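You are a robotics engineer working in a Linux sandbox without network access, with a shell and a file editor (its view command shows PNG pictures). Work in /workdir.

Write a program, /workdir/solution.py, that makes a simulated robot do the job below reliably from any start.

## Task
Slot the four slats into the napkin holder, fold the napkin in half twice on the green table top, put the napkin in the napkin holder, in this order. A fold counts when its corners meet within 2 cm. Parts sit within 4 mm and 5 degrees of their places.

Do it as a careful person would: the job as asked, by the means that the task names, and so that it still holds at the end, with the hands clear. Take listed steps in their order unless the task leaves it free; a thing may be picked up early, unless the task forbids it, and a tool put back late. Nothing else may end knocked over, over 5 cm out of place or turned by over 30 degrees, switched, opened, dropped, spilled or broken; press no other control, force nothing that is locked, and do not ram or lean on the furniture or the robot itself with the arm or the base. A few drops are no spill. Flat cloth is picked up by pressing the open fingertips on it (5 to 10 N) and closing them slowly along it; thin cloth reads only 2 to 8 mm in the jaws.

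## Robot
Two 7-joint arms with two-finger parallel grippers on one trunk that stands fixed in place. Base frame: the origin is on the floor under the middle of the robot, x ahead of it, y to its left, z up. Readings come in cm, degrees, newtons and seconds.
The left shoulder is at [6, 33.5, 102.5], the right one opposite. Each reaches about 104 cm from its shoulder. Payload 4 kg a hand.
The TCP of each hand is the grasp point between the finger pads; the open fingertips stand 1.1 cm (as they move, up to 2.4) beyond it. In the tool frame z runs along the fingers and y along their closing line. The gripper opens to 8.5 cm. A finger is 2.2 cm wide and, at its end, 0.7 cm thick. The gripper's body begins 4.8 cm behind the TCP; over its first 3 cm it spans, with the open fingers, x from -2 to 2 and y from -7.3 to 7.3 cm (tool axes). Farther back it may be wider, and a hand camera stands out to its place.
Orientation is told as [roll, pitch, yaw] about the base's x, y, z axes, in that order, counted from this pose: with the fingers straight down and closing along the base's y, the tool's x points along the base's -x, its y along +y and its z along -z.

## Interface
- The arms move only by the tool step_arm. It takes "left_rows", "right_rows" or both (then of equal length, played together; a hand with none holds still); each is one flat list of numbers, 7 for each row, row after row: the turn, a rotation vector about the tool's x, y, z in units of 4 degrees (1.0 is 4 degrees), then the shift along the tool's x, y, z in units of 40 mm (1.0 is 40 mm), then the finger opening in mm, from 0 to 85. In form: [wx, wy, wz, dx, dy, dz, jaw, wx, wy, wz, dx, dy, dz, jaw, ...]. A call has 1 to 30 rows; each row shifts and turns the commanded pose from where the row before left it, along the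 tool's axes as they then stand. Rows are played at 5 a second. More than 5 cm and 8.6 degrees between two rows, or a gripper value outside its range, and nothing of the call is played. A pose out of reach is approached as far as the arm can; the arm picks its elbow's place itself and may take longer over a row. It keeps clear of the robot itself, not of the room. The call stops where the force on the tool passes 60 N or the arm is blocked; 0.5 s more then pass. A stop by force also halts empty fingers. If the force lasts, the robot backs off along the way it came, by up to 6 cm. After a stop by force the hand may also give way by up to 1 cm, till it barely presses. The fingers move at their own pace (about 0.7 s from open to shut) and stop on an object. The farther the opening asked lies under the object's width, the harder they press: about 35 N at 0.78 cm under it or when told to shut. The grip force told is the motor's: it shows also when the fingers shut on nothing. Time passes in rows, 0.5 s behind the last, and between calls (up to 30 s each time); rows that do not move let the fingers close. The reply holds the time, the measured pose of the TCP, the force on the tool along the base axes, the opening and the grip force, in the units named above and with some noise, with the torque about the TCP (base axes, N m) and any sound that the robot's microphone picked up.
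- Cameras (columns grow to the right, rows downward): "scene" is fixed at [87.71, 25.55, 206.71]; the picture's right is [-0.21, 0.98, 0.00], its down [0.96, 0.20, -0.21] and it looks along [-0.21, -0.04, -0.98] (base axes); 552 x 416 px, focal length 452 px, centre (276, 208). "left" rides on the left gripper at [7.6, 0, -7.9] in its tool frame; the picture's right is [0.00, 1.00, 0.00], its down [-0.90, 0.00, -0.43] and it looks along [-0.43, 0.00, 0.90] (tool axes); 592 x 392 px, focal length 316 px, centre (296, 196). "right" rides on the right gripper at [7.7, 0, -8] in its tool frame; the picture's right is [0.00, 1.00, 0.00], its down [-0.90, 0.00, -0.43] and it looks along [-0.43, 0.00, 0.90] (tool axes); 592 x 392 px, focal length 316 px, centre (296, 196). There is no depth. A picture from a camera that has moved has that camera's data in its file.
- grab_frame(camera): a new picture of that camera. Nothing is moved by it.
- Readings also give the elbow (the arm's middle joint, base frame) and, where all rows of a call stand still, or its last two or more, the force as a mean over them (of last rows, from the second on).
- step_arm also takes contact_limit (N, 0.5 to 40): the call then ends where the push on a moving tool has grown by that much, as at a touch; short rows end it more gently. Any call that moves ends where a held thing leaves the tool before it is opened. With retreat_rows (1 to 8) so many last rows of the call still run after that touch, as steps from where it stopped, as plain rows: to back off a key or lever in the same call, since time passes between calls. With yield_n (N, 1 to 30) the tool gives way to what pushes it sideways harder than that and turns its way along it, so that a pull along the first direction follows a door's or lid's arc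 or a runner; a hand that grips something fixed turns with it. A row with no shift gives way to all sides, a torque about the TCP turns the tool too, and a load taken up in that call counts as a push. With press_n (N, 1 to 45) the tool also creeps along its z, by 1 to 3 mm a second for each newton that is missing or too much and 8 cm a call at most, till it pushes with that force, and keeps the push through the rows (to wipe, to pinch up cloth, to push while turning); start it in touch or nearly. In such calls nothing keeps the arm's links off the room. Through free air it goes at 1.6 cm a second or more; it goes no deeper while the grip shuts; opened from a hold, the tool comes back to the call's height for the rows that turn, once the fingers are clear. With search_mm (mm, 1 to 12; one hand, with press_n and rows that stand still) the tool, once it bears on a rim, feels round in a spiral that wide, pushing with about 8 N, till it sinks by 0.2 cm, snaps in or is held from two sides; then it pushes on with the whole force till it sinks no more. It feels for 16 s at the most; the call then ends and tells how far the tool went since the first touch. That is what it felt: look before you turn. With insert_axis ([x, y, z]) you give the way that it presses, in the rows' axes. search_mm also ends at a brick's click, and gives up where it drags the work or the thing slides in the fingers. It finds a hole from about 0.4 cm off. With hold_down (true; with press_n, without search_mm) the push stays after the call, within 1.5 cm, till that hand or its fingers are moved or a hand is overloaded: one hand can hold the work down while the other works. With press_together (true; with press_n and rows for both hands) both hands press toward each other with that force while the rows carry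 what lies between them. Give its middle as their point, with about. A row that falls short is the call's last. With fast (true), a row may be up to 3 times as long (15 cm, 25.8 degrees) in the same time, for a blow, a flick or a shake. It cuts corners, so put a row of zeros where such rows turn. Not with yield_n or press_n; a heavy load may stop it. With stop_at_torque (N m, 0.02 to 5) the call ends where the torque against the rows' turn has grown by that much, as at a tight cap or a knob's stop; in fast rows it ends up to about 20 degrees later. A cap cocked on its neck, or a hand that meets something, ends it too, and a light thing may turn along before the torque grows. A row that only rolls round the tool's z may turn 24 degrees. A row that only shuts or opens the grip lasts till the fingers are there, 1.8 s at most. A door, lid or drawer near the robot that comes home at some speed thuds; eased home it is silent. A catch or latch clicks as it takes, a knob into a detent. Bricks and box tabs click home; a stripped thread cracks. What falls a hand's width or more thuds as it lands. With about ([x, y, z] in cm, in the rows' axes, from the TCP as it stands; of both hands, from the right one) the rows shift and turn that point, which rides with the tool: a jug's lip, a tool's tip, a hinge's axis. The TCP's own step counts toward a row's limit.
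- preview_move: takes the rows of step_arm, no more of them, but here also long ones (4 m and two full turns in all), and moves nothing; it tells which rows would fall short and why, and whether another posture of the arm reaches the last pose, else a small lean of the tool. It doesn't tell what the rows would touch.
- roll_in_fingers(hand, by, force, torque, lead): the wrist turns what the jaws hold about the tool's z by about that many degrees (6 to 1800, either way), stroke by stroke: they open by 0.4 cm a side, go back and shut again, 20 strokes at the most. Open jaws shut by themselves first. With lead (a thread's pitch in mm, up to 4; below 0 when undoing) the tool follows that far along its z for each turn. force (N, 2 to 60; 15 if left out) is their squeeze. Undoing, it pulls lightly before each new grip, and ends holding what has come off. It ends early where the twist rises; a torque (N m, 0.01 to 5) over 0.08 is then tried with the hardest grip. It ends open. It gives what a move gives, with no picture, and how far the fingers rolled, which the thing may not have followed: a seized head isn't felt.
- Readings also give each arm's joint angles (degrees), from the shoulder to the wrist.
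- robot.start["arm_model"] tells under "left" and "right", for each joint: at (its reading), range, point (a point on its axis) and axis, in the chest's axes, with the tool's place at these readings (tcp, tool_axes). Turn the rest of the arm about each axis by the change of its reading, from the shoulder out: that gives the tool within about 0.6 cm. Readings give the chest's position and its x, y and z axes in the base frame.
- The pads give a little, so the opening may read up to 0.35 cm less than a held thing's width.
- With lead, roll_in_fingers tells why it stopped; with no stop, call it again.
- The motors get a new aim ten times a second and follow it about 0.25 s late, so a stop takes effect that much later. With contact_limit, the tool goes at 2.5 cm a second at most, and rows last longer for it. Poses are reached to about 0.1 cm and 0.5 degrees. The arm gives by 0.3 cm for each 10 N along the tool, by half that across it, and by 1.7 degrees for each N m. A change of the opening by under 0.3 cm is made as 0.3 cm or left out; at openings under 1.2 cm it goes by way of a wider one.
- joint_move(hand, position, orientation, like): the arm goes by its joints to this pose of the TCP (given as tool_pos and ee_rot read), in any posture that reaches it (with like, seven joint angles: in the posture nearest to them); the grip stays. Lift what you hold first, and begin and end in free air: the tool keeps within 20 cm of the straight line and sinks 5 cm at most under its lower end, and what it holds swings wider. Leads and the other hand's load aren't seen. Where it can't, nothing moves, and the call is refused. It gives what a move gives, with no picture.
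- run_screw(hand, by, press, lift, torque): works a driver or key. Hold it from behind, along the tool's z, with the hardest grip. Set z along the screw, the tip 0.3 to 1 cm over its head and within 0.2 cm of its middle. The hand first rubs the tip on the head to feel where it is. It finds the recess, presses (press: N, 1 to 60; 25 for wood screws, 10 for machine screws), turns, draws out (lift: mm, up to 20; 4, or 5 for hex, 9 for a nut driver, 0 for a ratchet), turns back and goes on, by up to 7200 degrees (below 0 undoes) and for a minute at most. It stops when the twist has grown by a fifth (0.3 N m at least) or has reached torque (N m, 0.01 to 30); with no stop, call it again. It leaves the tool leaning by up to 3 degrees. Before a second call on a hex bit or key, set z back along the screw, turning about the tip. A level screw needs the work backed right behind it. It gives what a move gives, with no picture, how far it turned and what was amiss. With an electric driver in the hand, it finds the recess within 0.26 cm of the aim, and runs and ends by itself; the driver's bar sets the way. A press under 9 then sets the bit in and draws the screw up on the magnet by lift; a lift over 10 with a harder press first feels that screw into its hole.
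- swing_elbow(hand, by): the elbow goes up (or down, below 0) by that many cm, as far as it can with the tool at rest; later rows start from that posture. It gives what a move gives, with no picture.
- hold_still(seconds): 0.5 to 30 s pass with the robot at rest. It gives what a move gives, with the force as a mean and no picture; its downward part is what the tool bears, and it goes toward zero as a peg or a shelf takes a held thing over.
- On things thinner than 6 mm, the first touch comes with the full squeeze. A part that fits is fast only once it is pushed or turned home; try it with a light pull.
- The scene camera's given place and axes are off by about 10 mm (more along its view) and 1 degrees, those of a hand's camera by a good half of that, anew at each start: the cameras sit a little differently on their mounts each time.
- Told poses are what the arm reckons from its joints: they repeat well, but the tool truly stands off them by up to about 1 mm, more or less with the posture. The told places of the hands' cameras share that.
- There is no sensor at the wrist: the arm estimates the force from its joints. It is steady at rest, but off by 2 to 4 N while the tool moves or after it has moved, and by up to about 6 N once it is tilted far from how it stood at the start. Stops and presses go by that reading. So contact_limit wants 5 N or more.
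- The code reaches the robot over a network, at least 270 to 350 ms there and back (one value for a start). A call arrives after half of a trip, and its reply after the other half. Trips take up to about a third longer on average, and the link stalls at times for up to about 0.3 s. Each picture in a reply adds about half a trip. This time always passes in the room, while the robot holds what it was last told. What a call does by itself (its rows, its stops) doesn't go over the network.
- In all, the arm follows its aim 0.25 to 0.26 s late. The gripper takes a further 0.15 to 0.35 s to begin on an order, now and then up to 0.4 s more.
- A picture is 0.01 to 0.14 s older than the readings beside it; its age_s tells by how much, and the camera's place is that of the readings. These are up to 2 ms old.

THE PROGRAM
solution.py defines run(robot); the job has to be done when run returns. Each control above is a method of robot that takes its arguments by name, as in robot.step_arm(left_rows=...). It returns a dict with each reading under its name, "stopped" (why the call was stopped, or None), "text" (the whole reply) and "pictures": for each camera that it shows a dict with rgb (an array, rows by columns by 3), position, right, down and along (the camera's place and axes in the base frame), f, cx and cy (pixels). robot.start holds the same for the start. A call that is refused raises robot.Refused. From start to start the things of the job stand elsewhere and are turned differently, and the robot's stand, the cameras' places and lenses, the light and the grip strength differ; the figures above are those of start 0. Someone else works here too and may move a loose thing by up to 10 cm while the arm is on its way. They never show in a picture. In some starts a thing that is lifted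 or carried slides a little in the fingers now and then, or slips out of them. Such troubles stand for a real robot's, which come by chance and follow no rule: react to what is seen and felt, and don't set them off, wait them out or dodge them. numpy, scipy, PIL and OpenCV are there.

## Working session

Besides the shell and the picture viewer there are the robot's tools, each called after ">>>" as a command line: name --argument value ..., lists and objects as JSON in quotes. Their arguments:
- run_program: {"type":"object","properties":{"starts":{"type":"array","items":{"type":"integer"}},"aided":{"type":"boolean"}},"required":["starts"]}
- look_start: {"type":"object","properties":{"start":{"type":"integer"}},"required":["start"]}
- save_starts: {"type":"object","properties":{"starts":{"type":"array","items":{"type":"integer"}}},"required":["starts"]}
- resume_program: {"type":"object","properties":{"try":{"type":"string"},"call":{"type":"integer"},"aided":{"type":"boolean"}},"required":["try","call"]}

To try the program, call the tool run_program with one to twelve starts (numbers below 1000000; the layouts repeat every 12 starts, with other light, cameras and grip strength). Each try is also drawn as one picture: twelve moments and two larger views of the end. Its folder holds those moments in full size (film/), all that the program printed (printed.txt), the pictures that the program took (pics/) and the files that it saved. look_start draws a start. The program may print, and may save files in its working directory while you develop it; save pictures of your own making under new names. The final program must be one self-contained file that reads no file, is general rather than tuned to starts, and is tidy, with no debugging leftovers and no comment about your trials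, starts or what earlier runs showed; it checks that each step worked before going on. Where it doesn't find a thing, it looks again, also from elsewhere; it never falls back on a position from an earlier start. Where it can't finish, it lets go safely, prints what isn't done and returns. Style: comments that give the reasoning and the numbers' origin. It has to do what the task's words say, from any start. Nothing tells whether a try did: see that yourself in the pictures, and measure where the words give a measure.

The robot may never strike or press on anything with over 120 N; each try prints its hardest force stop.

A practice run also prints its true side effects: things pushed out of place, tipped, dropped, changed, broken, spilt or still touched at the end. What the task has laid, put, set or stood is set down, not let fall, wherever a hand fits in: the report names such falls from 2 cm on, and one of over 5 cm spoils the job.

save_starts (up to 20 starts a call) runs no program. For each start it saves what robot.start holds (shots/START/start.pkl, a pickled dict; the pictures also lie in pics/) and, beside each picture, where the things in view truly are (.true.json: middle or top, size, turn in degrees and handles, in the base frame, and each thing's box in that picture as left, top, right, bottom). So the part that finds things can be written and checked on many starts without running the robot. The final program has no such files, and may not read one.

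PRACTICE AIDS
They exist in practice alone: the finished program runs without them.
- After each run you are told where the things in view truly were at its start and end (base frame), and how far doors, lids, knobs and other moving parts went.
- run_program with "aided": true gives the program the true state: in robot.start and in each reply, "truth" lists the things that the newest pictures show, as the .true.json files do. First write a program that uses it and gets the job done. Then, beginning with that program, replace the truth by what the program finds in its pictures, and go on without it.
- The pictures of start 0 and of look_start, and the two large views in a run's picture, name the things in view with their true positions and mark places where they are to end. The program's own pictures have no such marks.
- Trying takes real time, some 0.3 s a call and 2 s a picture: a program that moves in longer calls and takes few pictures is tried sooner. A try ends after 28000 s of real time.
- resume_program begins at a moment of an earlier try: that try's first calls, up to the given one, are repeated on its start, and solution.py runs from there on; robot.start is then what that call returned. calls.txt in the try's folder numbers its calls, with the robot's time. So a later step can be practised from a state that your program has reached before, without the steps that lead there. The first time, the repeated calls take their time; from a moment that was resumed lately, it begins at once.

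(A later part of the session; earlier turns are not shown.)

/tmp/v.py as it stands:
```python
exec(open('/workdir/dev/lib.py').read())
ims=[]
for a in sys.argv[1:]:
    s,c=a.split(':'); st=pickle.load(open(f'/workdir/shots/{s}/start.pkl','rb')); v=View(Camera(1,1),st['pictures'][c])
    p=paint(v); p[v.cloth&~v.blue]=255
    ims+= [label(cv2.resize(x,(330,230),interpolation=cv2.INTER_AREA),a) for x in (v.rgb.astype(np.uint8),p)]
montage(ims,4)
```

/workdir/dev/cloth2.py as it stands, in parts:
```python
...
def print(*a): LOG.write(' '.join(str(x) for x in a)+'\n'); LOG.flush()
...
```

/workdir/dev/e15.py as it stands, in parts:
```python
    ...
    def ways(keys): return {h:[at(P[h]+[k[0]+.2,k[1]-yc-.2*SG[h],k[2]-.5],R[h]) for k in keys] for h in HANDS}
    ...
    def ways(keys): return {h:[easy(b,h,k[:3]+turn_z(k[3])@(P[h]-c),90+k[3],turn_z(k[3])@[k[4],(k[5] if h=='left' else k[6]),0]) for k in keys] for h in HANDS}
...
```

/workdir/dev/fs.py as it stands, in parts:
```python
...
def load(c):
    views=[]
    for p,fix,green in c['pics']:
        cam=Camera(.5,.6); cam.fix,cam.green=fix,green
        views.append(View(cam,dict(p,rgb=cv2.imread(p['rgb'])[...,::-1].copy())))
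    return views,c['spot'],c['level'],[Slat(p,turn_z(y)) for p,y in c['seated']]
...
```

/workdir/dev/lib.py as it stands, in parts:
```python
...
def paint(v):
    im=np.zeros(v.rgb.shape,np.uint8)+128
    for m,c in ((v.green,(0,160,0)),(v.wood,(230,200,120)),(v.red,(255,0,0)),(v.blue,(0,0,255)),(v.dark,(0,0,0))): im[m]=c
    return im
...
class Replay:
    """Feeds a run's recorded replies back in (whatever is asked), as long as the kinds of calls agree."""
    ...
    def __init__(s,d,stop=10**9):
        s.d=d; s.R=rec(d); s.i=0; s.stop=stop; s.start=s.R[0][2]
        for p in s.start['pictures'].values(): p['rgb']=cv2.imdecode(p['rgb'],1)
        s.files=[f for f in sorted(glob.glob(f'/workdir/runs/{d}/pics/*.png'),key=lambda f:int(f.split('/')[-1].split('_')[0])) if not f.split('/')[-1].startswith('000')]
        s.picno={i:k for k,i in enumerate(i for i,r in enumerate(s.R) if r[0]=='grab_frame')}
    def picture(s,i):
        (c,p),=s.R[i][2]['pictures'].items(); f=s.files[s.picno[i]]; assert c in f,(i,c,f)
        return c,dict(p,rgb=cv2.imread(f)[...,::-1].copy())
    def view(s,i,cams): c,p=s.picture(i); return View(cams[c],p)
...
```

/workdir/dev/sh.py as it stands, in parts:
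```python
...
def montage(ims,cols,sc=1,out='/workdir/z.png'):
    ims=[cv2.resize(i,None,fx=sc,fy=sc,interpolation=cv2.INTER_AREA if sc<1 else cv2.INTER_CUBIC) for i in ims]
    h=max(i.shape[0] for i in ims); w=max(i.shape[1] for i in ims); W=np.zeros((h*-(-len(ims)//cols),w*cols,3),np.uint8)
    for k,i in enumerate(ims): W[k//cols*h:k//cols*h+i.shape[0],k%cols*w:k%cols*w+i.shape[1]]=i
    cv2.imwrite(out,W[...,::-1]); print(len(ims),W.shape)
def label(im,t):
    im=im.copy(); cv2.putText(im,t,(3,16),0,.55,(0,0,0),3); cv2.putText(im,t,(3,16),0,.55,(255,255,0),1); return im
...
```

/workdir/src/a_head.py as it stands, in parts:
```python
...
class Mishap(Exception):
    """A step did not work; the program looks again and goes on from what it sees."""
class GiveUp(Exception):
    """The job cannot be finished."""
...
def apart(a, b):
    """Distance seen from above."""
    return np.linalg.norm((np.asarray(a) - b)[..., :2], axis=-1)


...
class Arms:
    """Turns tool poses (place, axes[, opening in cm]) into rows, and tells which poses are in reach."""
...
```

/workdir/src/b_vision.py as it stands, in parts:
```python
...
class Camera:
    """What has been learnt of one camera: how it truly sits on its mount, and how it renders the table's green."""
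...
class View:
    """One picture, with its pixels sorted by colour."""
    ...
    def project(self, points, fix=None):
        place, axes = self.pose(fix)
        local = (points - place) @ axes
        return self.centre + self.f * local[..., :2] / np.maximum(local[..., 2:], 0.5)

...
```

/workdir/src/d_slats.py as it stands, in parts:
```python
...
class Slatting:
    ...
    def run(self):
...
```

```bash
cd /workdir; export OMP_NUM_THREADS=1 OPENBLAS_NUM_THREADS=1; cat > /tmp/w.py <<'E'
exec(open('/workdir/dev/lib.py').read())
d=sys.argv[1]; r=Replay(d); cams={k:Camera(1,1) for k in ('scene','left','right')}
want=[int(x) for x in sys.argv[2].split(',')]
ims=[]
for i in r.picno:
    if i>max(want): break
    v=r.view(i,cams)
    if i in want:
        p=paint(v); p[v.cloth&~v.blue]=255
        ims+= [label(cv2.resize(x,(450,300),interpolation=cv2.INTER_AREA),str(i)) for x in (v.rgb.astype(np.uint8),p)]
print({k:c.green for k,c in cams.items()})
montage(ims,4)
E
grep pic runs/051_start160/log.txt | head -12 | cut -c1-100; python /tmp/w.py 051_start160 3,6,9,12,20,23
```

```text
   3   10.8     pic scene na[71.3,-12.9,76.1]-146.0/0 si[58.3,53.5,76.6]-100.0/0 si[61.7,52.9,76.6]-
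   6   19.4   pic right na[71.3,-12.9,76.1]-146.0/0 si[58.3,53.5,76.6]-100.0/0 si[61.7,52.9,76.6]-10
   9   25.0   pic right na[71.3,-12.9,76.1]-146.0/0 si[58.3,53.5,76.6]-100.0/0 si[61.7,52.9,76.6]-10
  12   30.9   pic right na[71.3,-12.9,76.1]-146.0/0 si[58.3,53.5,76.6]-100.0/0 si[61.7,52.9,76.6]-10
  15   36.6   pic right na[71.3,-12.9,76.1]-146.0/0 si[58.3,53.5,76.6]-100.0/0 si[61.7,52.9,76.6]-10
  20   51.0   pic left na[71.3,-12.9,76.1]-146.0/0 si[58.3,53.5,76.6]-100.0/0 si[61.7,52.9,76.6]-100
  23   56.4   pic left na[71.3,-12.9,76.1]-146.0/0 si[58.3,53.5,76.6]-100.0/0 si[61.7,52.9,76.6]-100
  26   62.4   pic left na[71.3,-12.9,76.1]-146.0/0 si[58.3,53.5,76.6]-100.0/0 si[61.7,52.9,76.6]-100
  29   67.9   pic left na[71.3,-12.9,76.1]-146.0/0 si[58.3,53.5,76.6]-100.0/0 si[61.7,52.9,76.6]-100
  31   75.1   pic scene na[71.3,-12.9,76.1]-146.0/0 si[58.3,53.5,76.6]-100.0/0 si[61.7,52.9,76.6]-10
  32   75.1     pic scene na[71.3,-12.9,76.1]-146.0/0 si[58.3,53.5,76.6]-100.0/0 si[61.7,52.9,76.6]-
  35   84.5   pic right na[71.3,-12.9,76.1]-146.0/0 si[58.3,53.5,76.6]-100.0/0 si[61.7,52.9,76.6]-10
{'scene': array([-0.  ,  0.22], dtype=float32), 'left': array([-0.03,  0.22], dtype=float32), 'right': array([0.  , 0.17], dtype=float32)}
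12 (900, 1800, 3)
```

View /workdir/z.png

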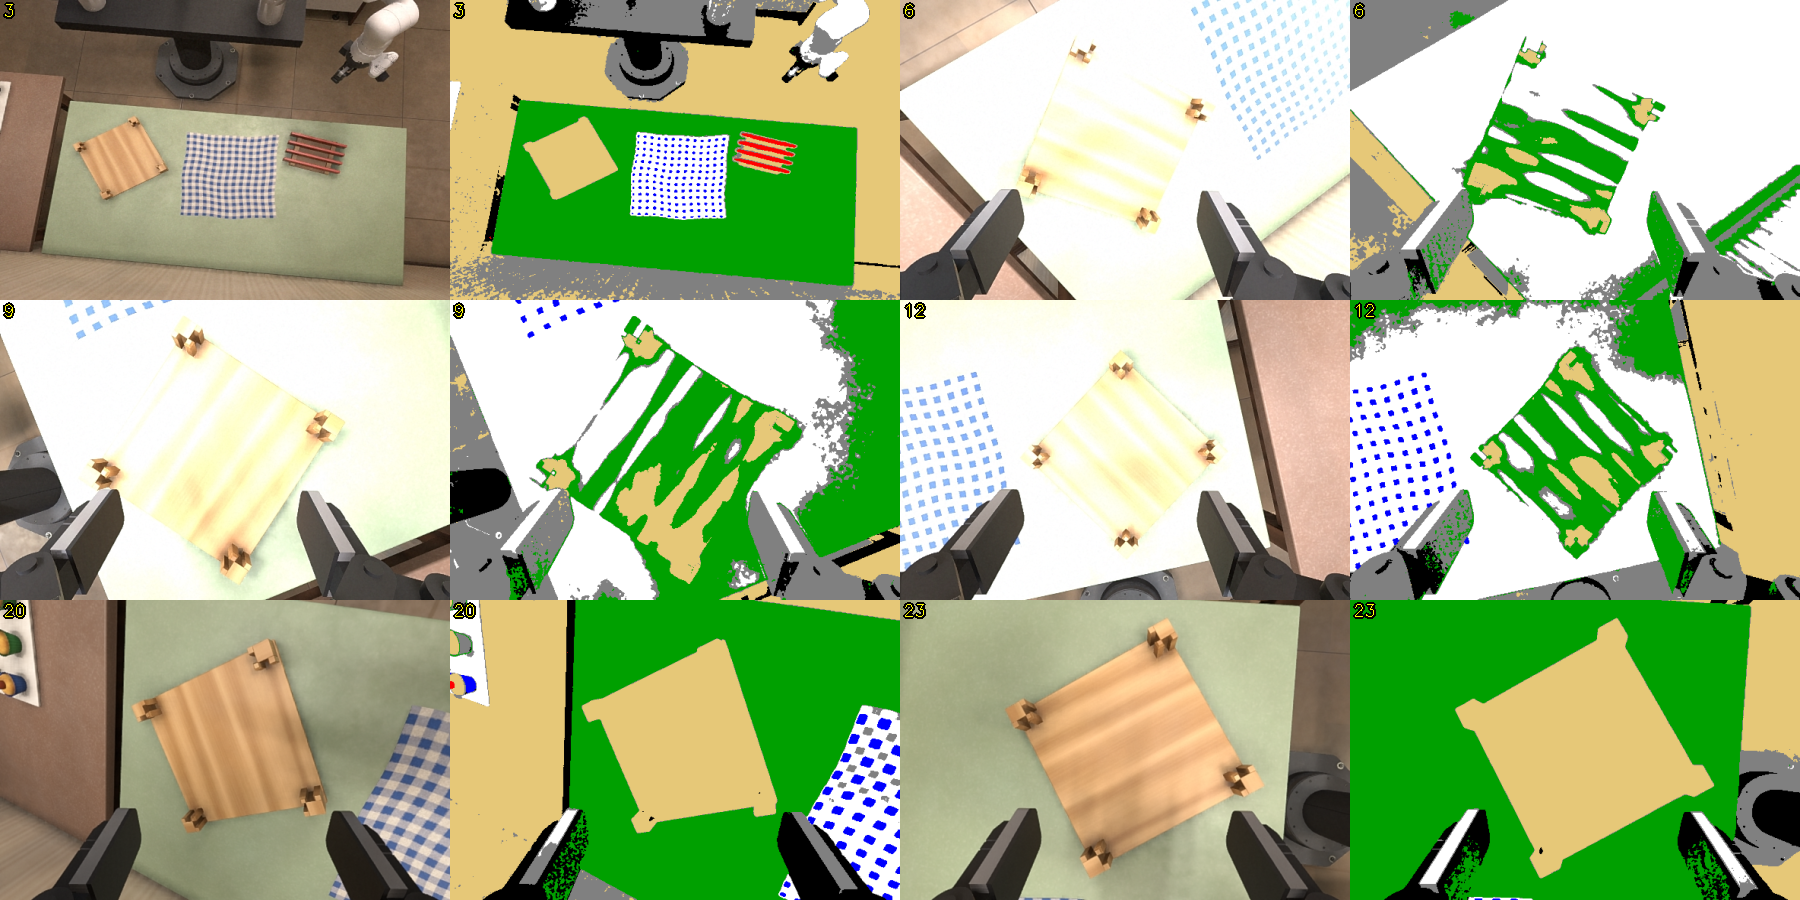

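```bash
cd /workdir; export OMP_NUM_THREADS=1 OPENBLAS_NUM_THREADS=1; cat dev/scr.py; python dev/cs.py '051_*'; grep -h still runs/051_*/log.txt | awk '{printf "%s %s %s %s %s| ", $1,$3,$4,$5,$6} END{print ""}' | cut -c1-3000; grep pic runs/051_start164/log.txt | awk '{printf "%s:%s ", $1,$4}'
```

```text
"""screens saved starts"""
exec(open('/workdir/dev/lib.py').read())
rows={}
for s in list(range(100,260)):
    st=pickle.load(open(f'/workdir/shots/{s}/start.pkl','rb')); R={}
    T=json.load(open(f'/workdir/shots/{s}/pics/000_scene.true.json'))['things']; by=lambda n:[t for t in T if t['name']==n]
    for c in ('scene','left','right'):
        cam=Camera(1,1); v=View(cam,st['pictures'][c]); g=grow(v.green,-4)
        R[c+'_gfrac']=g.mean()
        if g.sum()>500:
            R[c+'_bright']=np.median(v.rgb.max(2)[g]); R[c+'_noise']=(v.rgb-cv2.GaussianBlur(v.rgb,(0,0),1.2))[g].std()/R[c+'_bright']*100
            R[c+'_a'],R[c+'_b']=cam.green
        R[c+'_clip']=(v.rgb.max(2)>250).mean(); R[c+'_f']=v.f
        if c!='scene':
            col=OpenFingers.colours; OpenFingers.colours=staticmethod(lambda v:(~(v.green|v.wood|v.red|v.cloth)|(v.rgb.max(2)<50),(v.green|v.wood|v.red|v.cloth)&(v.rgb.max(2)>50)))
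            m=rough_mount([v]); OpenFingers.colours=staticmethod(col); R[c+'_mx'],R[c+'_my'],R[c+'_mz']=m[:3]
        else:
            R['cam_x'],R['cam_y'],R['cam_z']=v.told[0]; R['span']=v.span(74); R['lean']=np.degrees(np.arccos(-v.told[1][2,2]))
            h=find_holder(v,75.,4.); H=by('napkin holder')
            R['holder_err']=apart(h.place,H[0]['centre']) if h and H else np.nan; R['holder_dz']=h.place[2]-75 if h else np.nan; R['holder_sup']=h.support[0] if h else 0
            top=np.argwhere(grow(v.table_top(),2))[:,::-1]; m,sd,t=rectangle(v.on_level(top,74.)); tt=by('green table top')[0]['top']
            R['tab_a'],R['tab_b']=sd; R['tab_t']=t; R['rim_err']=m[0]-sd[0]/2-49.8; R['tab_dy']=m[1]-tt[1]
            C=v.project(np.array(tt)+np.array([[30,60,0],[30,-60,0],[-30,60,0],[-30,-60,0]])); R['tab_out']=max((-C).max(),(C-v.size).max())/v.span(74)
            def marg(p): C=v.project(np.array(p)); return min(C.min(),(v.size-C).min())/v.span(74)
            R['holder_in']=marg(H[0]['centre']) if H else -99; K=by('slotted block'); R['rack_in']=marg(K[0]['centre']) if K else -99
            rim=Rim([0,0,74.],np.eye(3)); p=cloth_points(v,rim); N=by('napkin')
            R['cloth_err']=np.nan if p is None or not N else apart(rectangle(p)[0],np.mean(N[0]['own_corners'],0))
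    rows[s]=R
pickle.dump(rows,open('/workdir/dev/scr.pkl','wb'))
for k in rows[100]:
    L=sorted((R[k],s) for s,R in rows.items() if k in R and not np.isnan(R[k])); nn=[s for s,R in rows.items() if k not in R or np.isnan(R[k])]
    print(k,'med %.2f'%L[len(L)//2][0],'lo',' '.join(f'{s}:{x:.2f}' for x,s in L[:3]),'hi',' '.join(f'{s}:{x:.2f}' for x,s in L[-3:]),'nan',len(nn),nn[:8])
== 051_start111
  30 70.6 variant 3 None
   196 fold  top 74.1 s[33.7,33.0] t-1.4 f0.92
    206 left seen-exp [-0.3 -0.1] true-seen [[0.1, -0.1]]
    208 right seen-exp [-0.7 -0.4] true-seen [[0.2, -0.1]]
   235 fold_over [0.1,0.2] [0.3,-0.4] top 75.7 s[33.2,17.0] t0.5 f0.92
    243 left seen-exp [-0.2  1.2] true-seen [[0.0, -0.0], [0.0, -0.4]]
    245 right seen-exp [0.9 1. ] true-seen []
   267 put_away max 0.6 [[-0.1,-0.5,0.1],[-0.5,-0.3,0.1],[-0.4,-0.5,0.1],[0.0,0.0,0.0]] top 76.4 
== 051_start123
  30 74.5 variant 3 None
  53 ## stopped in row 23 (left hand): the held thing left the tool; the commanded pose is now the measured one
  55 143.8 !! Mishap the slat slipped out [handle:1101, seat:1194, carry:1184, check_held:1169]
  150 ## stopped in row 11 (left hand): the held thing left the tool; the commanded pose is now the measured one
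  151 367.5 !! Mishap the slat slipped out [handle:1101, seat:1194, carry:1184, check_held:1169]
   228 fold  top 74.1 s[33.6,33.1] t-1.4 f0.92
    238 left seen-exp [-0.7 -0.3] true-seen [[-0.0, -0.1]]
    240 right seen-exp [-0.8 -0.8] true-seen [[0.0, -0.2]]
   267 fold_over [0.0,0.1] [0.3,-0.9] top 75.7 s[33.2,17.0] t0.8 f0.92
    275 left seen-exp [0.3 0.9] true-seen [[-0.1, -0.0], [-0.2, -0.2]]
    277 right seen-exp [1.2 0.7] true-seen []
   299 put_away max 0.8 [[-0.3,-0.2,0.1],[-0.5,0.0,0.1],[-0.1,-0.7,0.2],[0.0,0.0,0.0]] top 77.3 
== 051_start124
  31 74.7 variant 4 None
   202 fold  top 74.2 s[33.6,33.1] t-1.2 f0.92
    212 left seen-exp [-1.1  0.2] true-seen [[0.1, -0.1]]
    214 right seen-exp [-1.5 -0.3] true-seen [[0.1, -0.1]]
   241 fold_over [0.1,0.2] [0.3,-0.3] top 75.8 s[33.1,16.9] t0.4 f0.92
    249 left seen-exp [0.9 0.6] true-seen [[0.1, -0.0], [-0.1, -0.2]]
    251 right seen-exp [1.6 0.4] true-seen []
   273 put_away max 0.8 [[-0.3,-0.2,0.1],[-0.5,-0.3,0.2],[-0.5,-0.6,0.2],[0.0,0.0,0.0]] top 77.3 
== 051_start160
  118 270.3 !! GiveUp the pictures of the holder do not agree [run:1745, _cal4:1883, _cal2:1871, calibrate:827]
== 051_start164
  30 71.5 variant 8 None
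   170 fold  top 74.1 s[36.2,36.4] t-0.5 f0.87
    189 left seen-exp [-1.4  1.1] true-seen [[-0.0, -0.1]]
    191 right seen-exp [-2.3  0.5] true-seen [[0.0, -0.2]]
   218 fold_over [-0.2,-1.0] [1.4,0.2] top 75.7 s[34.8,19.5] t-3.0 f0.89
    235 left seen-exp [0.3 1. ] true-seen [[-0.1, -1.1], [0.1, -0.1]]
    237 right seen-exp [1.5 0.8] true-seen []
   259 put_away max 2.0 [[-0.6,0.9,0.5],[0.6,-0.7,0.5],[0.2,-0.6,0.7],[0.0,0.0,0.0]] top 76.5 
== 051_start171
  30 73.5 variant 3 None
  172 401.3 !! Mishap the slat has slid in the fingers [run:956, next_slat:1001, handle:1101, seat:1206]
   232 fold  top 74.1 s[33.5,33.0] t-1.0 f0.92
    242 left seen-exp [-0.3  0.6] true-seen [[0.2, -0.0]]
    244 right seen-exp [-0.8 -0.1] true-seen [[-0.1, 0.0]]
   271 fold_over [0.5,-0.6] [0.6,-0.3] top 75.6 s[33.3,16.9] t1.1 f0.91
    279 left seen-exp [0.2 0.5] true-seen [[0.4, -0.3], [-0.0, 0.2]]
    281 right seen-exp [1.  0.6] true-seen []
   303 put_away max 0.9 [[0.0,0.0,0.0],[0.5,-0.2,0.6],[0.3,-0.3,0.8],[0.4,-0.2,0.0]] top 77.2 
== 051_start18
  30 75.9 variant 6 None
   198 fold  top 74.1 s[33.5,33.0] t-1.2 f0.92
    208 left NOT SEEN
    210 right seen-exp [-0.3 -0.4] true-seen [[0.0, -0.2]]
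    213 left NOT SEEN
    215 right seen-exp [-0.3 -0.4] true-seen [[-0.0, -0.1]]
   242 fold_over [-0.4,0.1] [0.2,-0.5] top 75.8 s[33.1,16.8] t1.2 f0.91
    250 left seen-exp [-0.5  0.4] true-seen [[-0.2, -0.0], [0.0, -0.1]]
    252 right seen-exp [0.5 0.7] true-seen []
   274 put_away max 1.4 [[0.0,-0.2,0.1],[-0.3,-0.4,1.2],[-0.3,-0.7,1.2],[0.0,0.0,0.0]] top 77.2 
== 051_start184
  31 74.4 variant 4 None
   202 fold  top 74.1 s[33.6,33.0] t-1.6 f0.92
    212 left seen-exp [-1.1 -0.1] true-seen [[0.2, 0.1]]
    214 right seen-exp [-1.6 -0.5] true-seen [[0.1, 0.3]]
   240 fold_over [-0.1,0.0] [0.1,-0.9] top 75.7 s[33.3,17.1] t1.3 f0.91
    248 left seen-exp [0.  0.5] true-seen [[0.1, 0.2], [0.2, 0.1]]
    250 right seen-exp [1.2 0.6] true-seen []
   272 put_away max 0.9 [[0.0,0.0,0.0],[-0.7,0.6,0.1],[-0.5,-0.1,0.2],[0.0,0.1,0.0]] top 77.2 
== 051_start201
  31 74.3 variant 9 None
   202 fold  top 74.1 s[33.5,32.9] t-0.9 f0.93
    212 left seen-exp [-0.6  0.2] true-seen [[0.0, 0.0]]
    214 right seen-exp [-1.2  0.1] true-seen [[0.1, -0.3]]
   241 fold_over [0.1,0.1] [0.5,-0.4] top 75.6 s[32.9,17.0] t0.4 f0.92
    249 left seen-exp [1.  1.1] true-seen [[-0.0, 0.0], [-0.1, 0.0]]
    251 right seen-exp [2.2 1.1] true-seen []
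   273 put_away max 0.8 [[-0.1,-0.1,0.1],[0.3,-0.4,0.2],[0.3,-0.7,0.2],[0.0,0.0,0.0]] top 76.5 
== 051_start218
  30 74.8 variant 2 None
  112 ## stopped in row 17 (left hand): the held thing left the tool; the commanded pose is now the measured one
  113 271.6 !! Mishap the slat slipped out [handle:1101, seat:1194, carry:1184, check_held:1169]
   203 fold  top 74.1 s[33.3,33.3] t-0.2 f0.93
    213 left seen-exp [-0.9  0.1] true-seen [[0.1, -0.1]]
    215 right seen-exp [-1.  -0.4] true-seen [[-0.1, 0.1]]
   242 fold_over [-0.2,0.1] [0.2,-0.6] top 75.9 s[33.1,16.9] t1.5 f0.91
    250 left seen-exp [0.2 1.2] true-seen [[-0.0, -0.0], [0.1, -0.1]]
    252 right seen-exp [1.7 1. ] true-seen []
   274 put_away max 1.1 [[0.0,0.0,0.0],[-0.2,0.4,0.9],[0.0,-0.2,1.0],[0.1,0.3,0.0]] top 77.1 
== 051_start227
  30 74.3 variant 11 None
   196 fold  top 74.1 s[33.5,33.0] t-1.5 f0.92
    206 left seen-exp [-0.8  0. ] true-seen [[0.1, -0.1]]
    208 right seen-exp [-1.  -0.5] true-seen [[0.2, -0.2]]
   235 fold_over [0.2,-0.1] [0.5,-0.5] top 75.7 s[33.0,17.0] t0.8 f0.92
    243 left seen-exp [0.2 1.5] true-seen [[0.1, -0.1], [-0.1, -0.0]]
    245 right seen-exp [1.3 1.2] true-seen []
   267 put_away max 0.8 [[-0.2,0.0,0.1],[-0.3,-0.4,0.2],[-0.3,-0.7,0.2],[0.0,0.0,0.0]] top 77.0 
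== 051_start246
  30 74.0 variant 6 None
   198 fold  top 74.1 s[33.7,33.1] t-1.4 f0.92
    208 left seen-exp [-0.5 -0.2] true-seen [[0.0, -0.0]]
    210 right seen-exp [-0.4 -0.7] true-seen [[-0.1, -0.0]]
   237 fold_over [-0.3,0.4] [0.0,-0.9] top 75.8 s[33.3,16.9] t1.8 f0.92
    245 left seen-exp [-0.2  1.1] true-seen [[-0.1, 0.2], [0.2, -0.1]]
    247 right seen-exp [1.2 0.9] true-seen []
   269 put_away max 1.6 [[0.0,0.0,0.0],[-1.1,1.1,0.1],[-0.7,0.6,0.2],[-0.2,0.5,0.0]] top 76.6 
56 still 61 61 | 85 still 97 97 | 114 still 99 106 | 173 still 106 108 | 286 still 52 55 | 93 still 111 114 | 124 still 66 66 | 177 still 76 76 | 205 still 90 95 | 318 still 62 64 | 57 still 104 113 | 88 still 94 105 | 118 still 92 92 | 179 still 94 105 | 292 still 94 97 | 55 still 68 68 | 85 still 95 106 | 114 still 114 125 | 144 still 69 69 | 278 still 80 97 | 56 still 85 85 | 85 still 82 82 | 114 still 90 90 | 206 still 65 65 | 322 still 54 57 | 56 still 100 101 | 85 still 44 44 | 115 still 96 97 | 175 still 135 145 | 293 still 71 75 | 57 still 121 127 | 88 still 115 123 | 118 still 85 85 | 179 still 90 96 | 291 still 102 103 | 56 still 121 130 | 86 still 84 84 | 116 still 119 126 | 176 still 102 102 | 292 still 97 110 | 55 still 106 106 | 85 still 95 103 | 150 still 99 105 | 180 still 97 100 | 293 still 78 87 | 56 still 99 99 | 85 still 74 74 | 114 still 103 108 | 173 still 60 60 | 286 still 75 96 | 56 still 120 130 | 85 still 99 110 | 115 still 65 65 | 175 still 97 97 | 288 still 102 104 | 
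3:scene 6:right 9:right 12:right 15:right 19:left 22:left 25:left 28:left 30:scene 33:right 34:scene 38:left 42:left 45:left 48:left 55:left 63:left 64:scene 67:left 71:left 74:left 77:left 85:left 93:left 94:scene 97:left 101:left 104:left 107:left 114:left 122:left 123:scene 126:left 130:left 133:left 136:left 144:left 152:left 154:scene 157:left 160:left 161:scene 164:scene 170:left 173:scene 179:left 181:scene 189:left 191:right 197:left 198:scene 201:scene 208:left 209:scene 212:scene 218:left 221:scene 227:left 229:scene 235:left 237:right 243:left 244:scene 247:scene 254:left 255:scene 259:right 263:scene 269:left 271:scene 278:left 284:right 
```

```bash
cd /workdir; export OMP_NUM_THREADS=1 OPENBLAS_NUM_THREADS=1; python /tmp/w.py 051_start164 19,48,55,170,218,284; cat > /tmp/e.py <<'E'
exec(open('/workdir/dev/lib.py').read())
import os
rows=[]
for s in sorted(map(int,os.listdir('/workdir/shots'))):
    st=pickle.load(open(f'/workdir/shots/{s}/start.pkl','rb'))
    for c in ('scene','left','right'):
        rgb=st['pictures'][c]['rgb'].astype(float)
        p=st['pictures'][c]; v=View(Camera(1,1),p)
        T=json.load(open(f'/workdir/shots/{s}/pics/000_scene.true.json'))['things']; by=lambda n:[t for t in T if t['name']==n]
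        tt=np.array(by('green table top')[0]['top'])
        P=tt+np.mgrid[-25:25:1,-52:52:1,0:1].reshape(3,-1).T
        for t in T:
            if t['name'] in('napkin holder','slotted block'): P=P[apart(P,t['centre'])>21]
            if t['name']=='napkin': P=P[apart(P,np.mean(t['own_corners'],0))>25]
        px=np.rint(v.project(P)).astype(int); ok=(px>=0).all(1)&(px<v.size).all(1)&((px[:,1]<250)|(c=='scene'))
        col=rgb[px[ok,1],px[ok,0]]
        rows.append((s,c,ok.sum(),np.median(col[:,1]) if ok.sum()>10 else np.nan, rgb.mean(), np.median(rgb.mean(2)), (rgb.min(2)>245).mean(), rgb[330:390,:,:].mean(2)[:,40:120].mean()))
pickle.dump(rows,open('/tmp/e.pkl','wb'))
for c in ('scene','left','right'):
    R=[r for r in rows if r[1]==c]; print(c,len(R),'nan',[r[0] for r in R if np.isnan(r[3])][:30]); R=sorted([r for r in R if not np.isnan(r[3])],key=lambda r:-r[3])
    print(np.percentile([r[3] for r in R],[0,5,25,50,75,90,95,98,100]))
    for r in R[:10]: print('  ',r[0],r[0]%12,r[2],np.round(r[3:],2))
E
python /tmp/e.py
```

```text
{'scene': array([-0.05,  0.25], dtype=float32), 'left': array([-0.05,  0.22], dtype=float32), 'right': array([-0.03,  0.25], dtype=float32)}
12 (900, 1800, 3)Traceback (most recent call last):
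  File "/tmp/e.py", line 13, in <module>
    if t['name'] in('napkin holder','slotted block'): P=P[apart(P,t['centre'])>21]
                                                                  ~^^^^^^^^^^
KeyError: 'centre'
```

View /workdir/z.png

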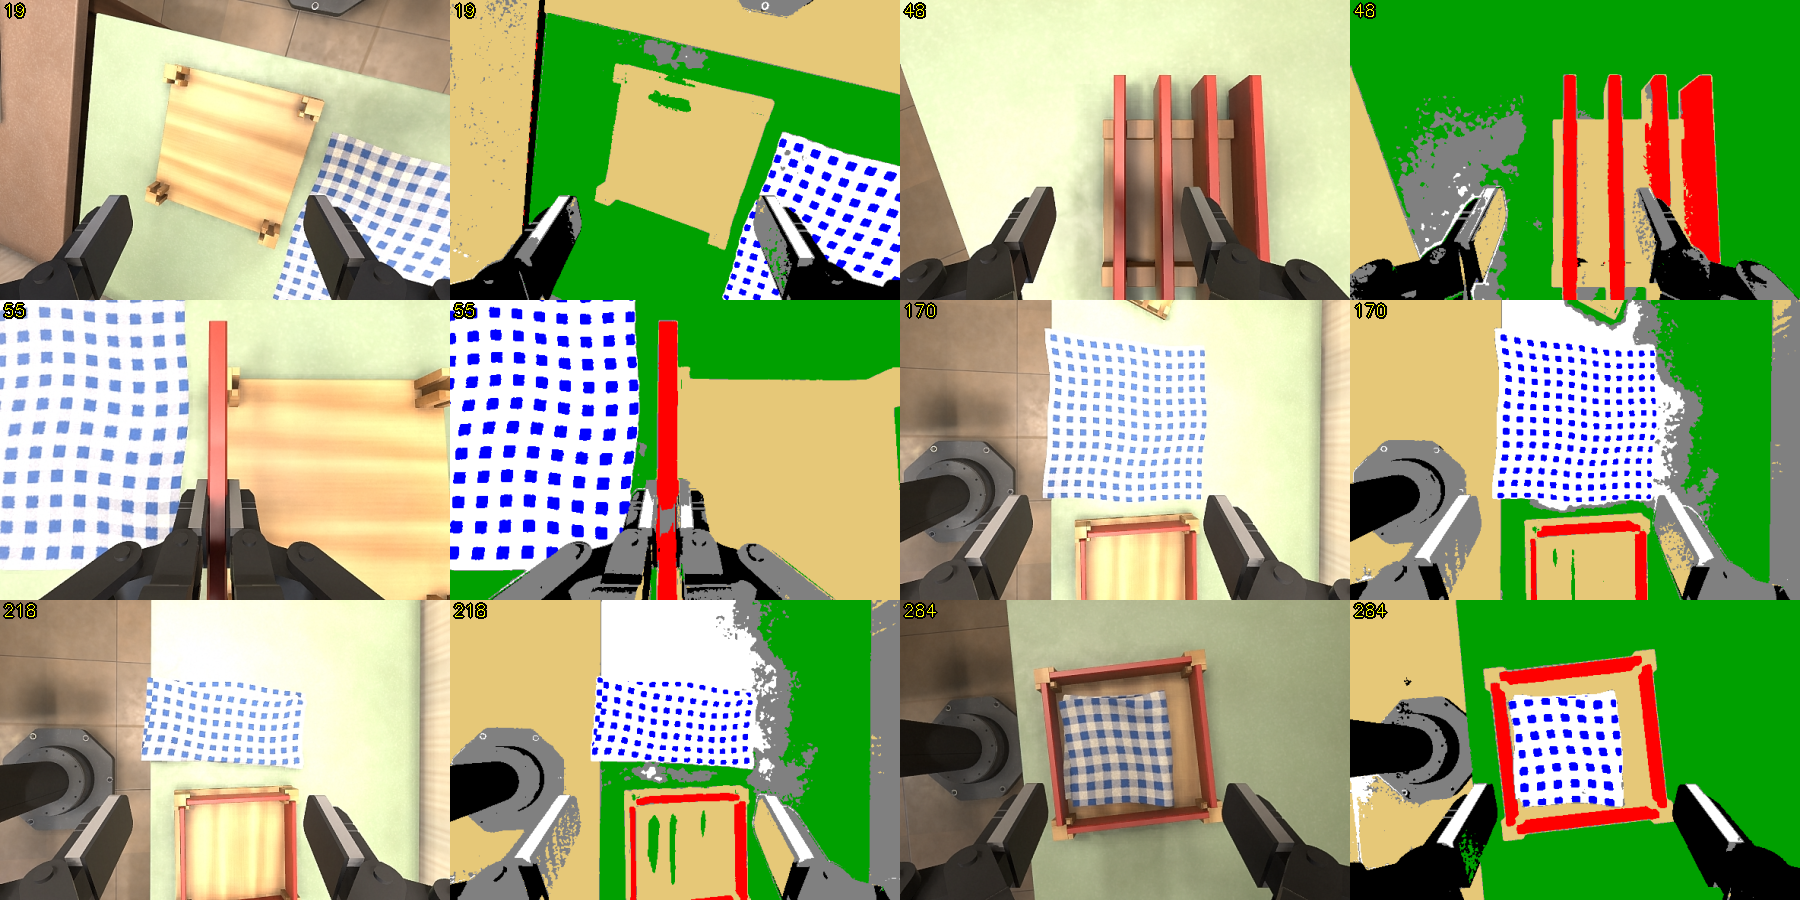

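```bash
cd /workdir; export OMP_NUM_THREADS=1 OPENBLAS_NUM_THREADS=1; sed -i "s/if t\['name'\] in('napkin holder','slotted block'):/if t['name'] in('napkin holder','slotted block') and 'centre' in t:/; s/if t\['name'\]=='napkin':/if t['name']=='napkin' and 'own_corners' in t:/" /tmp/e.py; python /tmp/e.py
```

```text
scene 172 nan []
[113.   129.1  144.   155.   171.   183.   187.35 198.   208.  ]
   218 2 1331 [208.   151.56 155.33   0.04 174.16]
   6 6 1574 [205.   151.71 169.33   0.03 179.93]
   247 7 1669 [201.   138.43 137.33   0.02 142.63]
   8 8 1614 [198.   141.67 146.     0.03 172.49]
   243 3 1496 [198.   145.01 165.     0.02 183.19]
   246 6 1761 [196.   154.16 164.67   0.02  85.9 ]
   130 10 1532 [193.   143.41 154.     0.01  70.6 ]
   189 9 1658 [190.   147.87 154.     0.02 150.42]
   127 7 1669 [189.   126.93 137.33   0.   174.87]
   121 1 1682 [186.   132.71 128.     0.   118.84]
left 172 nan [10, 11, 103, 105, 106, 107, 111, 117, 118, 119, 123, 128, 129, 130, 131, 135, 141, 142, 143, 147, 153, 154, 155, 159, 165, 166, 167, 171, 176, 177]
[122.5  134.78 150.   160.25 180.   190.45 198.45 204.95 255.  ]
   164 8 34 [255.   168.85 164.     0.07  65.71]
   100 4 44 [208.   136.87 134.33   0.   117.1 ]
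   7 7 52 [205.5  142.79 138.67   0.02  84.71]
   127 7 53 [203.   132.34 128.     0.01  96.63]
   181 1 31 [203.   141.67 151.     0.01  78.32]
   134 2 23 [199.   128.82 132.     0.    86.37]
   160 4 47 [198.   126.71 119.33   0.   104.28]
   122 2 23 [196.   130.8  124.     0.   128.56]
   146 2 29 [196.   126.71 122.     0.    89.46]
   217 1 19 [195.   124.88 120.33   0.    30.56]
right 172 nan [0, 1, 2, 5, 8, 9, 11, 101, 102, 105, 106, 107, 108, 109, 110, 112, 113, 114, 116, 117, 118, 120, 121, 123, 124, 125, 126, 128, 130, 132]
[108.   127.95 146.   165.   174.75 184.4  200.15 211.31 255.  ]
   160 4 11 [255.   171.09 176.     0.21  59.01]
   127 7 46 [212.   120.04 116.     0.    99.79]
   6 6 12 [210.5  122.02 103.33   0.02  43.56]
   249 9 21 [206.   111.9  106.33   0.    42.49]
   227 11 20 [197.   128.25 122.33   0.    83.18]
   7 7 18 [194.5  111.86 102.     0.    44.51]
   246 6 17 [193.   134.76 127.67   0.03  90.72]
   129 9 17 [185.   106.45 102.     0.    41.96]
   219 3 31 [183.   119.68 113.33   0.01  71.76]
   247 7 46 [181.   103.84  98.33   0.    32.04]
```

```bash
cd /workdir; cat > /tmp/e2.py <<'E'
import pickle,numpy as np
rows=pickle.load(open('/tmp/e.pkl','rb'))
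for c in ('scene','left','right'):
    R=[r for r in rows if r[1]==c]
    med={l:np.median([r[5] for r in R if r[0]%12==l]) for l in range(12)}
    L=sorted((r[5]/med[r[0]%12],r[0],r[5]) for r in R)
    print(c,np.round(np.percentile([x[0] for x in L],[5,25,50,75,95]),2),'lo',[(s,round(x,2),round(m)) for x,s,m in L[:6]],'hi',[(s,round(x,2),round(m)) for x,s,m in L[-8:]])
E
python /tmp/e2.py | sed 's/np.float64//g'; python /tmp/v.py 160:right 160:left 164:left 164:right 218:scene 6:scene 127:right 246:right
```

```text
scene [0.8  0.92 1.   1.1  1.29] lo [(253, (0.68), 85), (248, (0.73), 93), (156, (0.73), 92), (120, (0.74), 94), (143, (0.77), 92), (166, (0.78), 98)] hi [(189, (1.32), 154), (198, (1.33), 155), (195, (1.38), 154), (115, (1.38), 163), (5, (1.4), 160), (246, (1.42), 165), (6, (1.46), 169), (243, (1.48), 165)]
left [0.8  0.91 1.   1.12 1.31] lo [(239, (0.65), 72), (253, (0.74), 72), (166, (0.75), 80), (124, (0.76), 84), (194, (0.76), 84), (144, (0.76), 79)] hi [(243, (1.31), 118), (237, (1.35), 144), (5, (1.36), 129), (198, (1.39), 140), (227, (1.39), 156), (218, (1.43), 159), (181, (1.55), 151), (164, (1.6), 164)]
right [0.84 0.94 1.   1.12 1.26] lo [(131, (0.67), 62), (144, (0.75), 68), (248, (0.75), 65), (253, (0.79), 72), (185, (0.81), 70), (159, (0.82), 72)] hi [(214, (1.26), 113), (219, (1.29), 113), (240, (1.29), 118), (226, (1.31), 117), (227, (1.33), 122), (127, (1.38), 116), (246, (1.41), 128), (160, (2.16), 176)]
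16 (920, 1320, 3)
```

View /workdir/z.png

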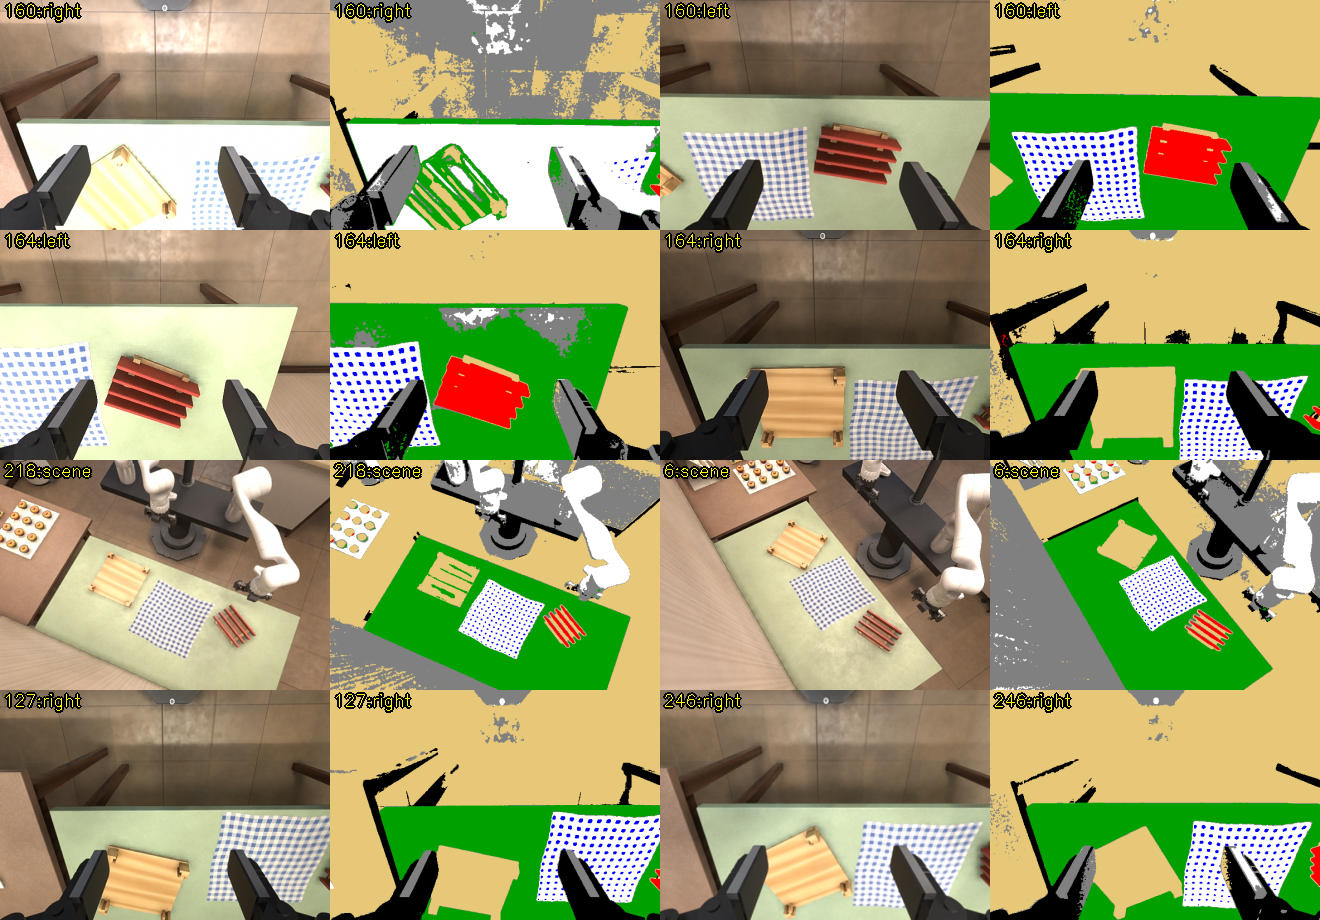

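```bash
cd /workdir; export OMP_NUM_THREADS=1 OPENBLAS_NUM_THREADS=1; cat > /tmp/x.py <<'E'
exec(open('/workdir/dev/lib.py').read())
r=Replay('051_start160'); ims=[]
for i in (6,9,12,15):
    c,p=r.picture(i); rgb=cv2.GaussianBlur(p['rgb'].astype(np.float32),(0,0),0.7)
    ims.append(np.clip(255-(255-rgb)*5,0,255).astype(np.uint8))
    if i==9:
        for y in range(20,392,45): print(' '.join('%3d,%3d,%3d'%tuple(rgb[y,x]) for x in range(60,592,45)))
montage(ims,2)
E
python /tmp/x.py
```

```text
253,253,253 254,253,253 148,194,248 254,253,254 254,254,242 253,253,253 252,254,253 254,254,254 254,254,254 253,254,239 254,254,227 249,254,218
254,254,254 253,254,254 254,253,254 254,254,254 241,215,173 253,253,239 254,254,254 253,253,253 253,253,252 253,253,251 253,253,233 252,252,223
254,254,254 254,254,254 254,253,254 254,254,251 254,254,254 254,254,210 254,254,220 254,254,254 254,254,254 254,254,245 254,254,240 254,254,232
254,253,254 254,254,254 254,254,253 254,254,252 254,254,252 254,253,233 254,253,211 254,254,188 155,115, 75 254,254,242 254,254,240 252,253,227
116,112,111 254,254,254 254,254,231 254,254,254 254,253,247 254,254,198 253,254,198 254,254,240 224,240,208 254,254,243 253,253,235 253,253,226
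 52, 50, 47 254,254,254 252,221,174 254,254,217 253,248,188 254,254,223 254,254,212 254,254,192 254,254,253 254,254,241 254,254,233 248,253,222
108,104,103 211,201,199  75, 64, 51 254,254,254 254,254,188 254,248,179 252,242,179 241,253,218  85, 80, 72 254,254,229 238,253,213 243,253,220
 80, 76, 75  64, 56, 45 254,254,251 253,254,254 254,253,250 252,200,146 163,171,147 246,253,226  84, 78, 72  82, 78, 75 113,106, 97  83, 65, 52
 78, 74, 73  90, 88, 95 254,254,248 253,254,234 253,253,244 246,252,225 234,249,211 205,208,180  49, 36, 27  71, 67, 62  69, 65, 60  24, 24, 23
4 (784, 1184, 3)
```

View /workdir/z.png

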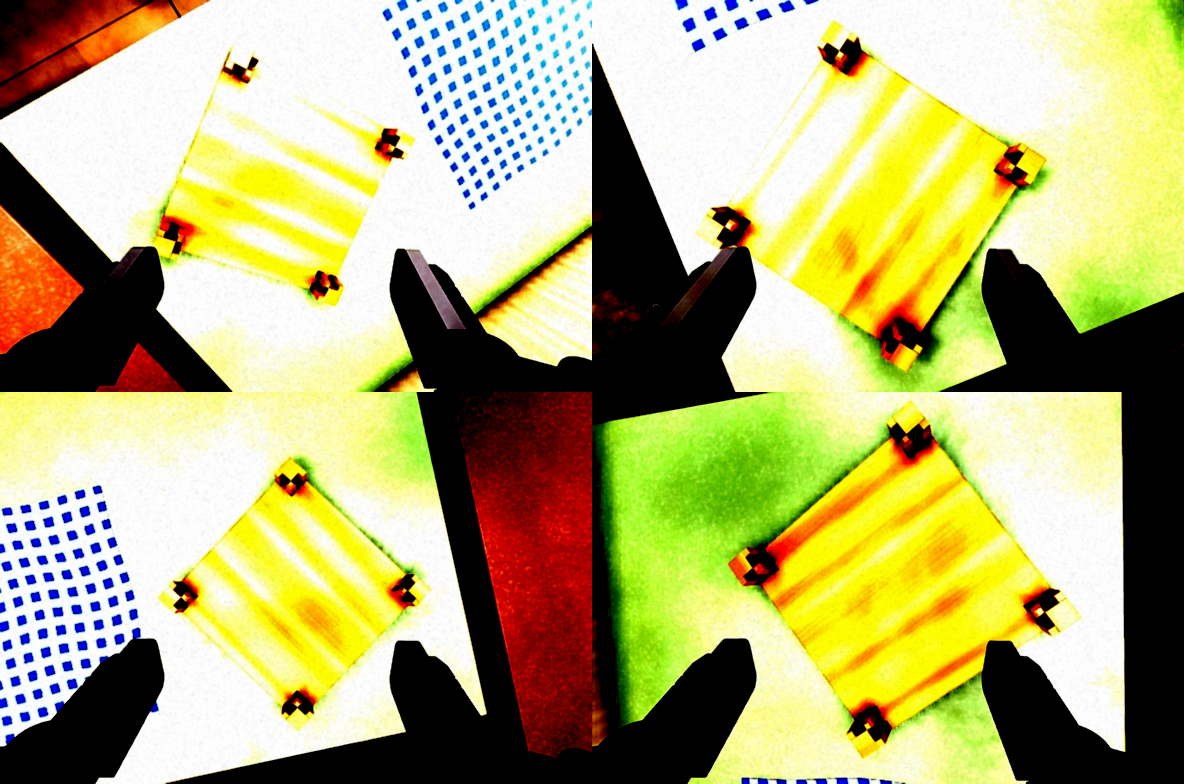

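```bash
cd /workdir; export OMP_NUM_THREADS=1 OPENBLAS_NUM_THREADS=1; cat > dev/gain.py <<'E'
"""gain.py RUN cam:tablebrightness ... : replays a run with one camera's gain changed, compares the commanded poses"""
exec(open('/workdir/dev/lib.py').read())
import inspect,io,contextlib
LOG=[]
_f=Arms.follow
def follow(self,ways,step=4.0,**o):
    names=[f.function for f in inspect.stack(0)[1:6] if f.function not in('go','move','carry')]
    LOG.append((self.robot.i,names[0],{h:w[-1][0] for h,w in ways.items()})); return _f(self,ways,step,**o)
Arms.follow=follow
ERR=[]
def _mi(self,*a): Exception.__init__(self,*a); ERR.append((R.i,a[0]))
Mishap.__init__=_mi; GiveUp.__init__=_mi
class G(Replay):
    gain={}
    def picture(s,i):
        c,p=Replay.picture(s,i); g=s.gain.get(c,1)
        if g!=1:
            x=np.minimum(p['rgb']*float(g),255); x=x+np.random.default_rng(i).normal(0,1.0,x.shape); p['rgb']=np.clip(np.rint(x),0,255).astype(np.uint8)
        return c,p
def play(d,gain):
    global R
    LOG.clear(); ERR.clear(); R=G(d); R.gain=gain
    try:
        with contextlib.redirect_stdout(io.StringIO()): run(R)
    except Replay.End: pass
    return R.i,list(LOG),list(ERR)
d=sys.argv[1]; r=Replay(d); base={}
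for c in ('scene','left','right'):
    i=next(i for i in r.picno if c in r.R[i][2]['pictures']); v=View(Camera(1,1),r.picture(i)[1]); base[c]=np.median(r.picture(i)[1]['rgb'][...,1][v.green])
n0,L0,E0=play(d,{}); print(d,base,n0,len(r.R),E0,flush=True)
for a in sys.argv[2:]:
    c,b=a.split(':'); n,L,E=play(d,{c:float(b)/base[c]}); dev={}
    for (i,f,w),(j,g,u) in zip(L0,L):
        if i!=j or f!=g or set(w)!=set(u): n=min(n,i); break
        if f not in('look_at','rest'): dev[f]=max(dev.get(f,0),*(np.linalg.norm(w[h]-u[h]) for h in w))
    print(' ',a,'ok' if n==n0 else f'ENDS {n}',[e for e in E if e not in E0][:1],' '.join(f'{k}:{x:.2f}' for k,x in dev.items()),flush=True)
E
(time python dev/gain.py 051_start227 left:70 left:240 left:280 left:340 scene:70 scene:240 > /tmp/g1.txt 2>&1) & python dev/gain.py 051_start111 right:70 right:240 right:280 right:340 scene:280 scene:340 > /tmp/g2.txt 2>&1; wait; cat /tmp/g1.txt /tmp/g2.txt | sed 's/np.float64//g'
```

```text
051_start227 {'scene': (175.0), 'left': (202.0), 'right': (191.0)} 293 294 []
  left:70 ENDS 86 [(85, 'the holder is no longer where it was')] close_on:0.12 seat:0.11
  left:240 ENDS 106 [] close_on:1.39 seat:0.09
  left:280 ENDS 31 [] 
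  left:340 ENDS 31 [] 
  scene:70 ENDS 147 [] close_on:0.00 seat:0.00 stand:13.59
  scene:240 ENDS 3 [] 
051_start111 {'scene': (122.0), 'left': (120.0), 'right': (122.0)} 293 294 []
  right:70 ENDS 268 [] close_on:0.01 seat:0.01 stand:0.01 slide:0.01 scoop:0.01 fold:0.01 release:0.08 fold_over:0.11
  right:240 ok [] close_on:0.02 seat:0.07 stand:0.04 slide:0.03 scoop:0.03 fold:0.08 release:0.08 fold_over:0.11 put_away:0.03
  right:280 ENDS 31 [] 
  right:340 ENDS 31 [] 
  scene:280 ENDS 3 [] 
  scene:340 ENDS 3 [] 
real	1m55.709s
user	1m51.703s
sys	0m0.650s
```

```bash
cd /workdir; export OMP_NUM_THREADS=1 OPENBLAS_NUM_THREADS=1; cat > /tmp/w2.py <<'E'
"""w2.py RUN:call:gain ..."""
exec(open('/workdir/dev/lib.py').read())
ims=[]
for a in sys.argv[1:]:
    d,i,g=a.split(':'); r=Replay('051_start'+d); i=int(i); g=float(g); c,_=r.picture(i); cam=Camera(1,1)
    first=next(j for j in r.picno if c in r.R[j][2]['pictures'])
    for j in (first,i):
        p=r.picture(j)[1]; p['rgb']=np.clip(p['rgb']*g,0,255).astype(np.uint8); v=View(cam,p)
    p=paint(v); p[v.cloth&~v.blue]=255; print(a,cam.green)
    ims+= [label(cv2.resize(x,(375,255),interpolation=cv2.INTER_AREA),a) for x in (v.rgb.astype(np.uint8),p)]
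montage(ims,4)
E
grep pic runs/051_start227/log.txt | awk '{printf "%s:%s ", $1,$4}' | cut -c1-400; python /tmp/w2.py 227:3:1.37 111:3:2.3 227:19:1.39 227:22:1.39 227:101:1.19 111:9:2.3
```

```text
3:scene 6:right 9:right 12:right 15:right 19:left 22:left 25:left 28:left 30:scene 33:right 34:scene 38:left 42:left 45:left 48:left 56:left 64:left 65:scene 68:left 72:left 75:left 78:left 85:left 93:left 94:scene 97:left 101:left 104:left 107:left 114:left 122:left 123:scene 126:left 130:left 133:left 134:scene 137:left 151:right 152:scene 156:left 159:left 162:left 166:right 173:right 181:right
227:3:1.37 [0.01 0.25]
111:3:2.3 [0.   0.29]
227:19:1.39 [0.   0.41]
227:22:1.39 [0.   0.41]
227:101:1.19 [0.   0.25]
111:9:2.3 [0.   0.43]
12 (765, 1500, 3)
```

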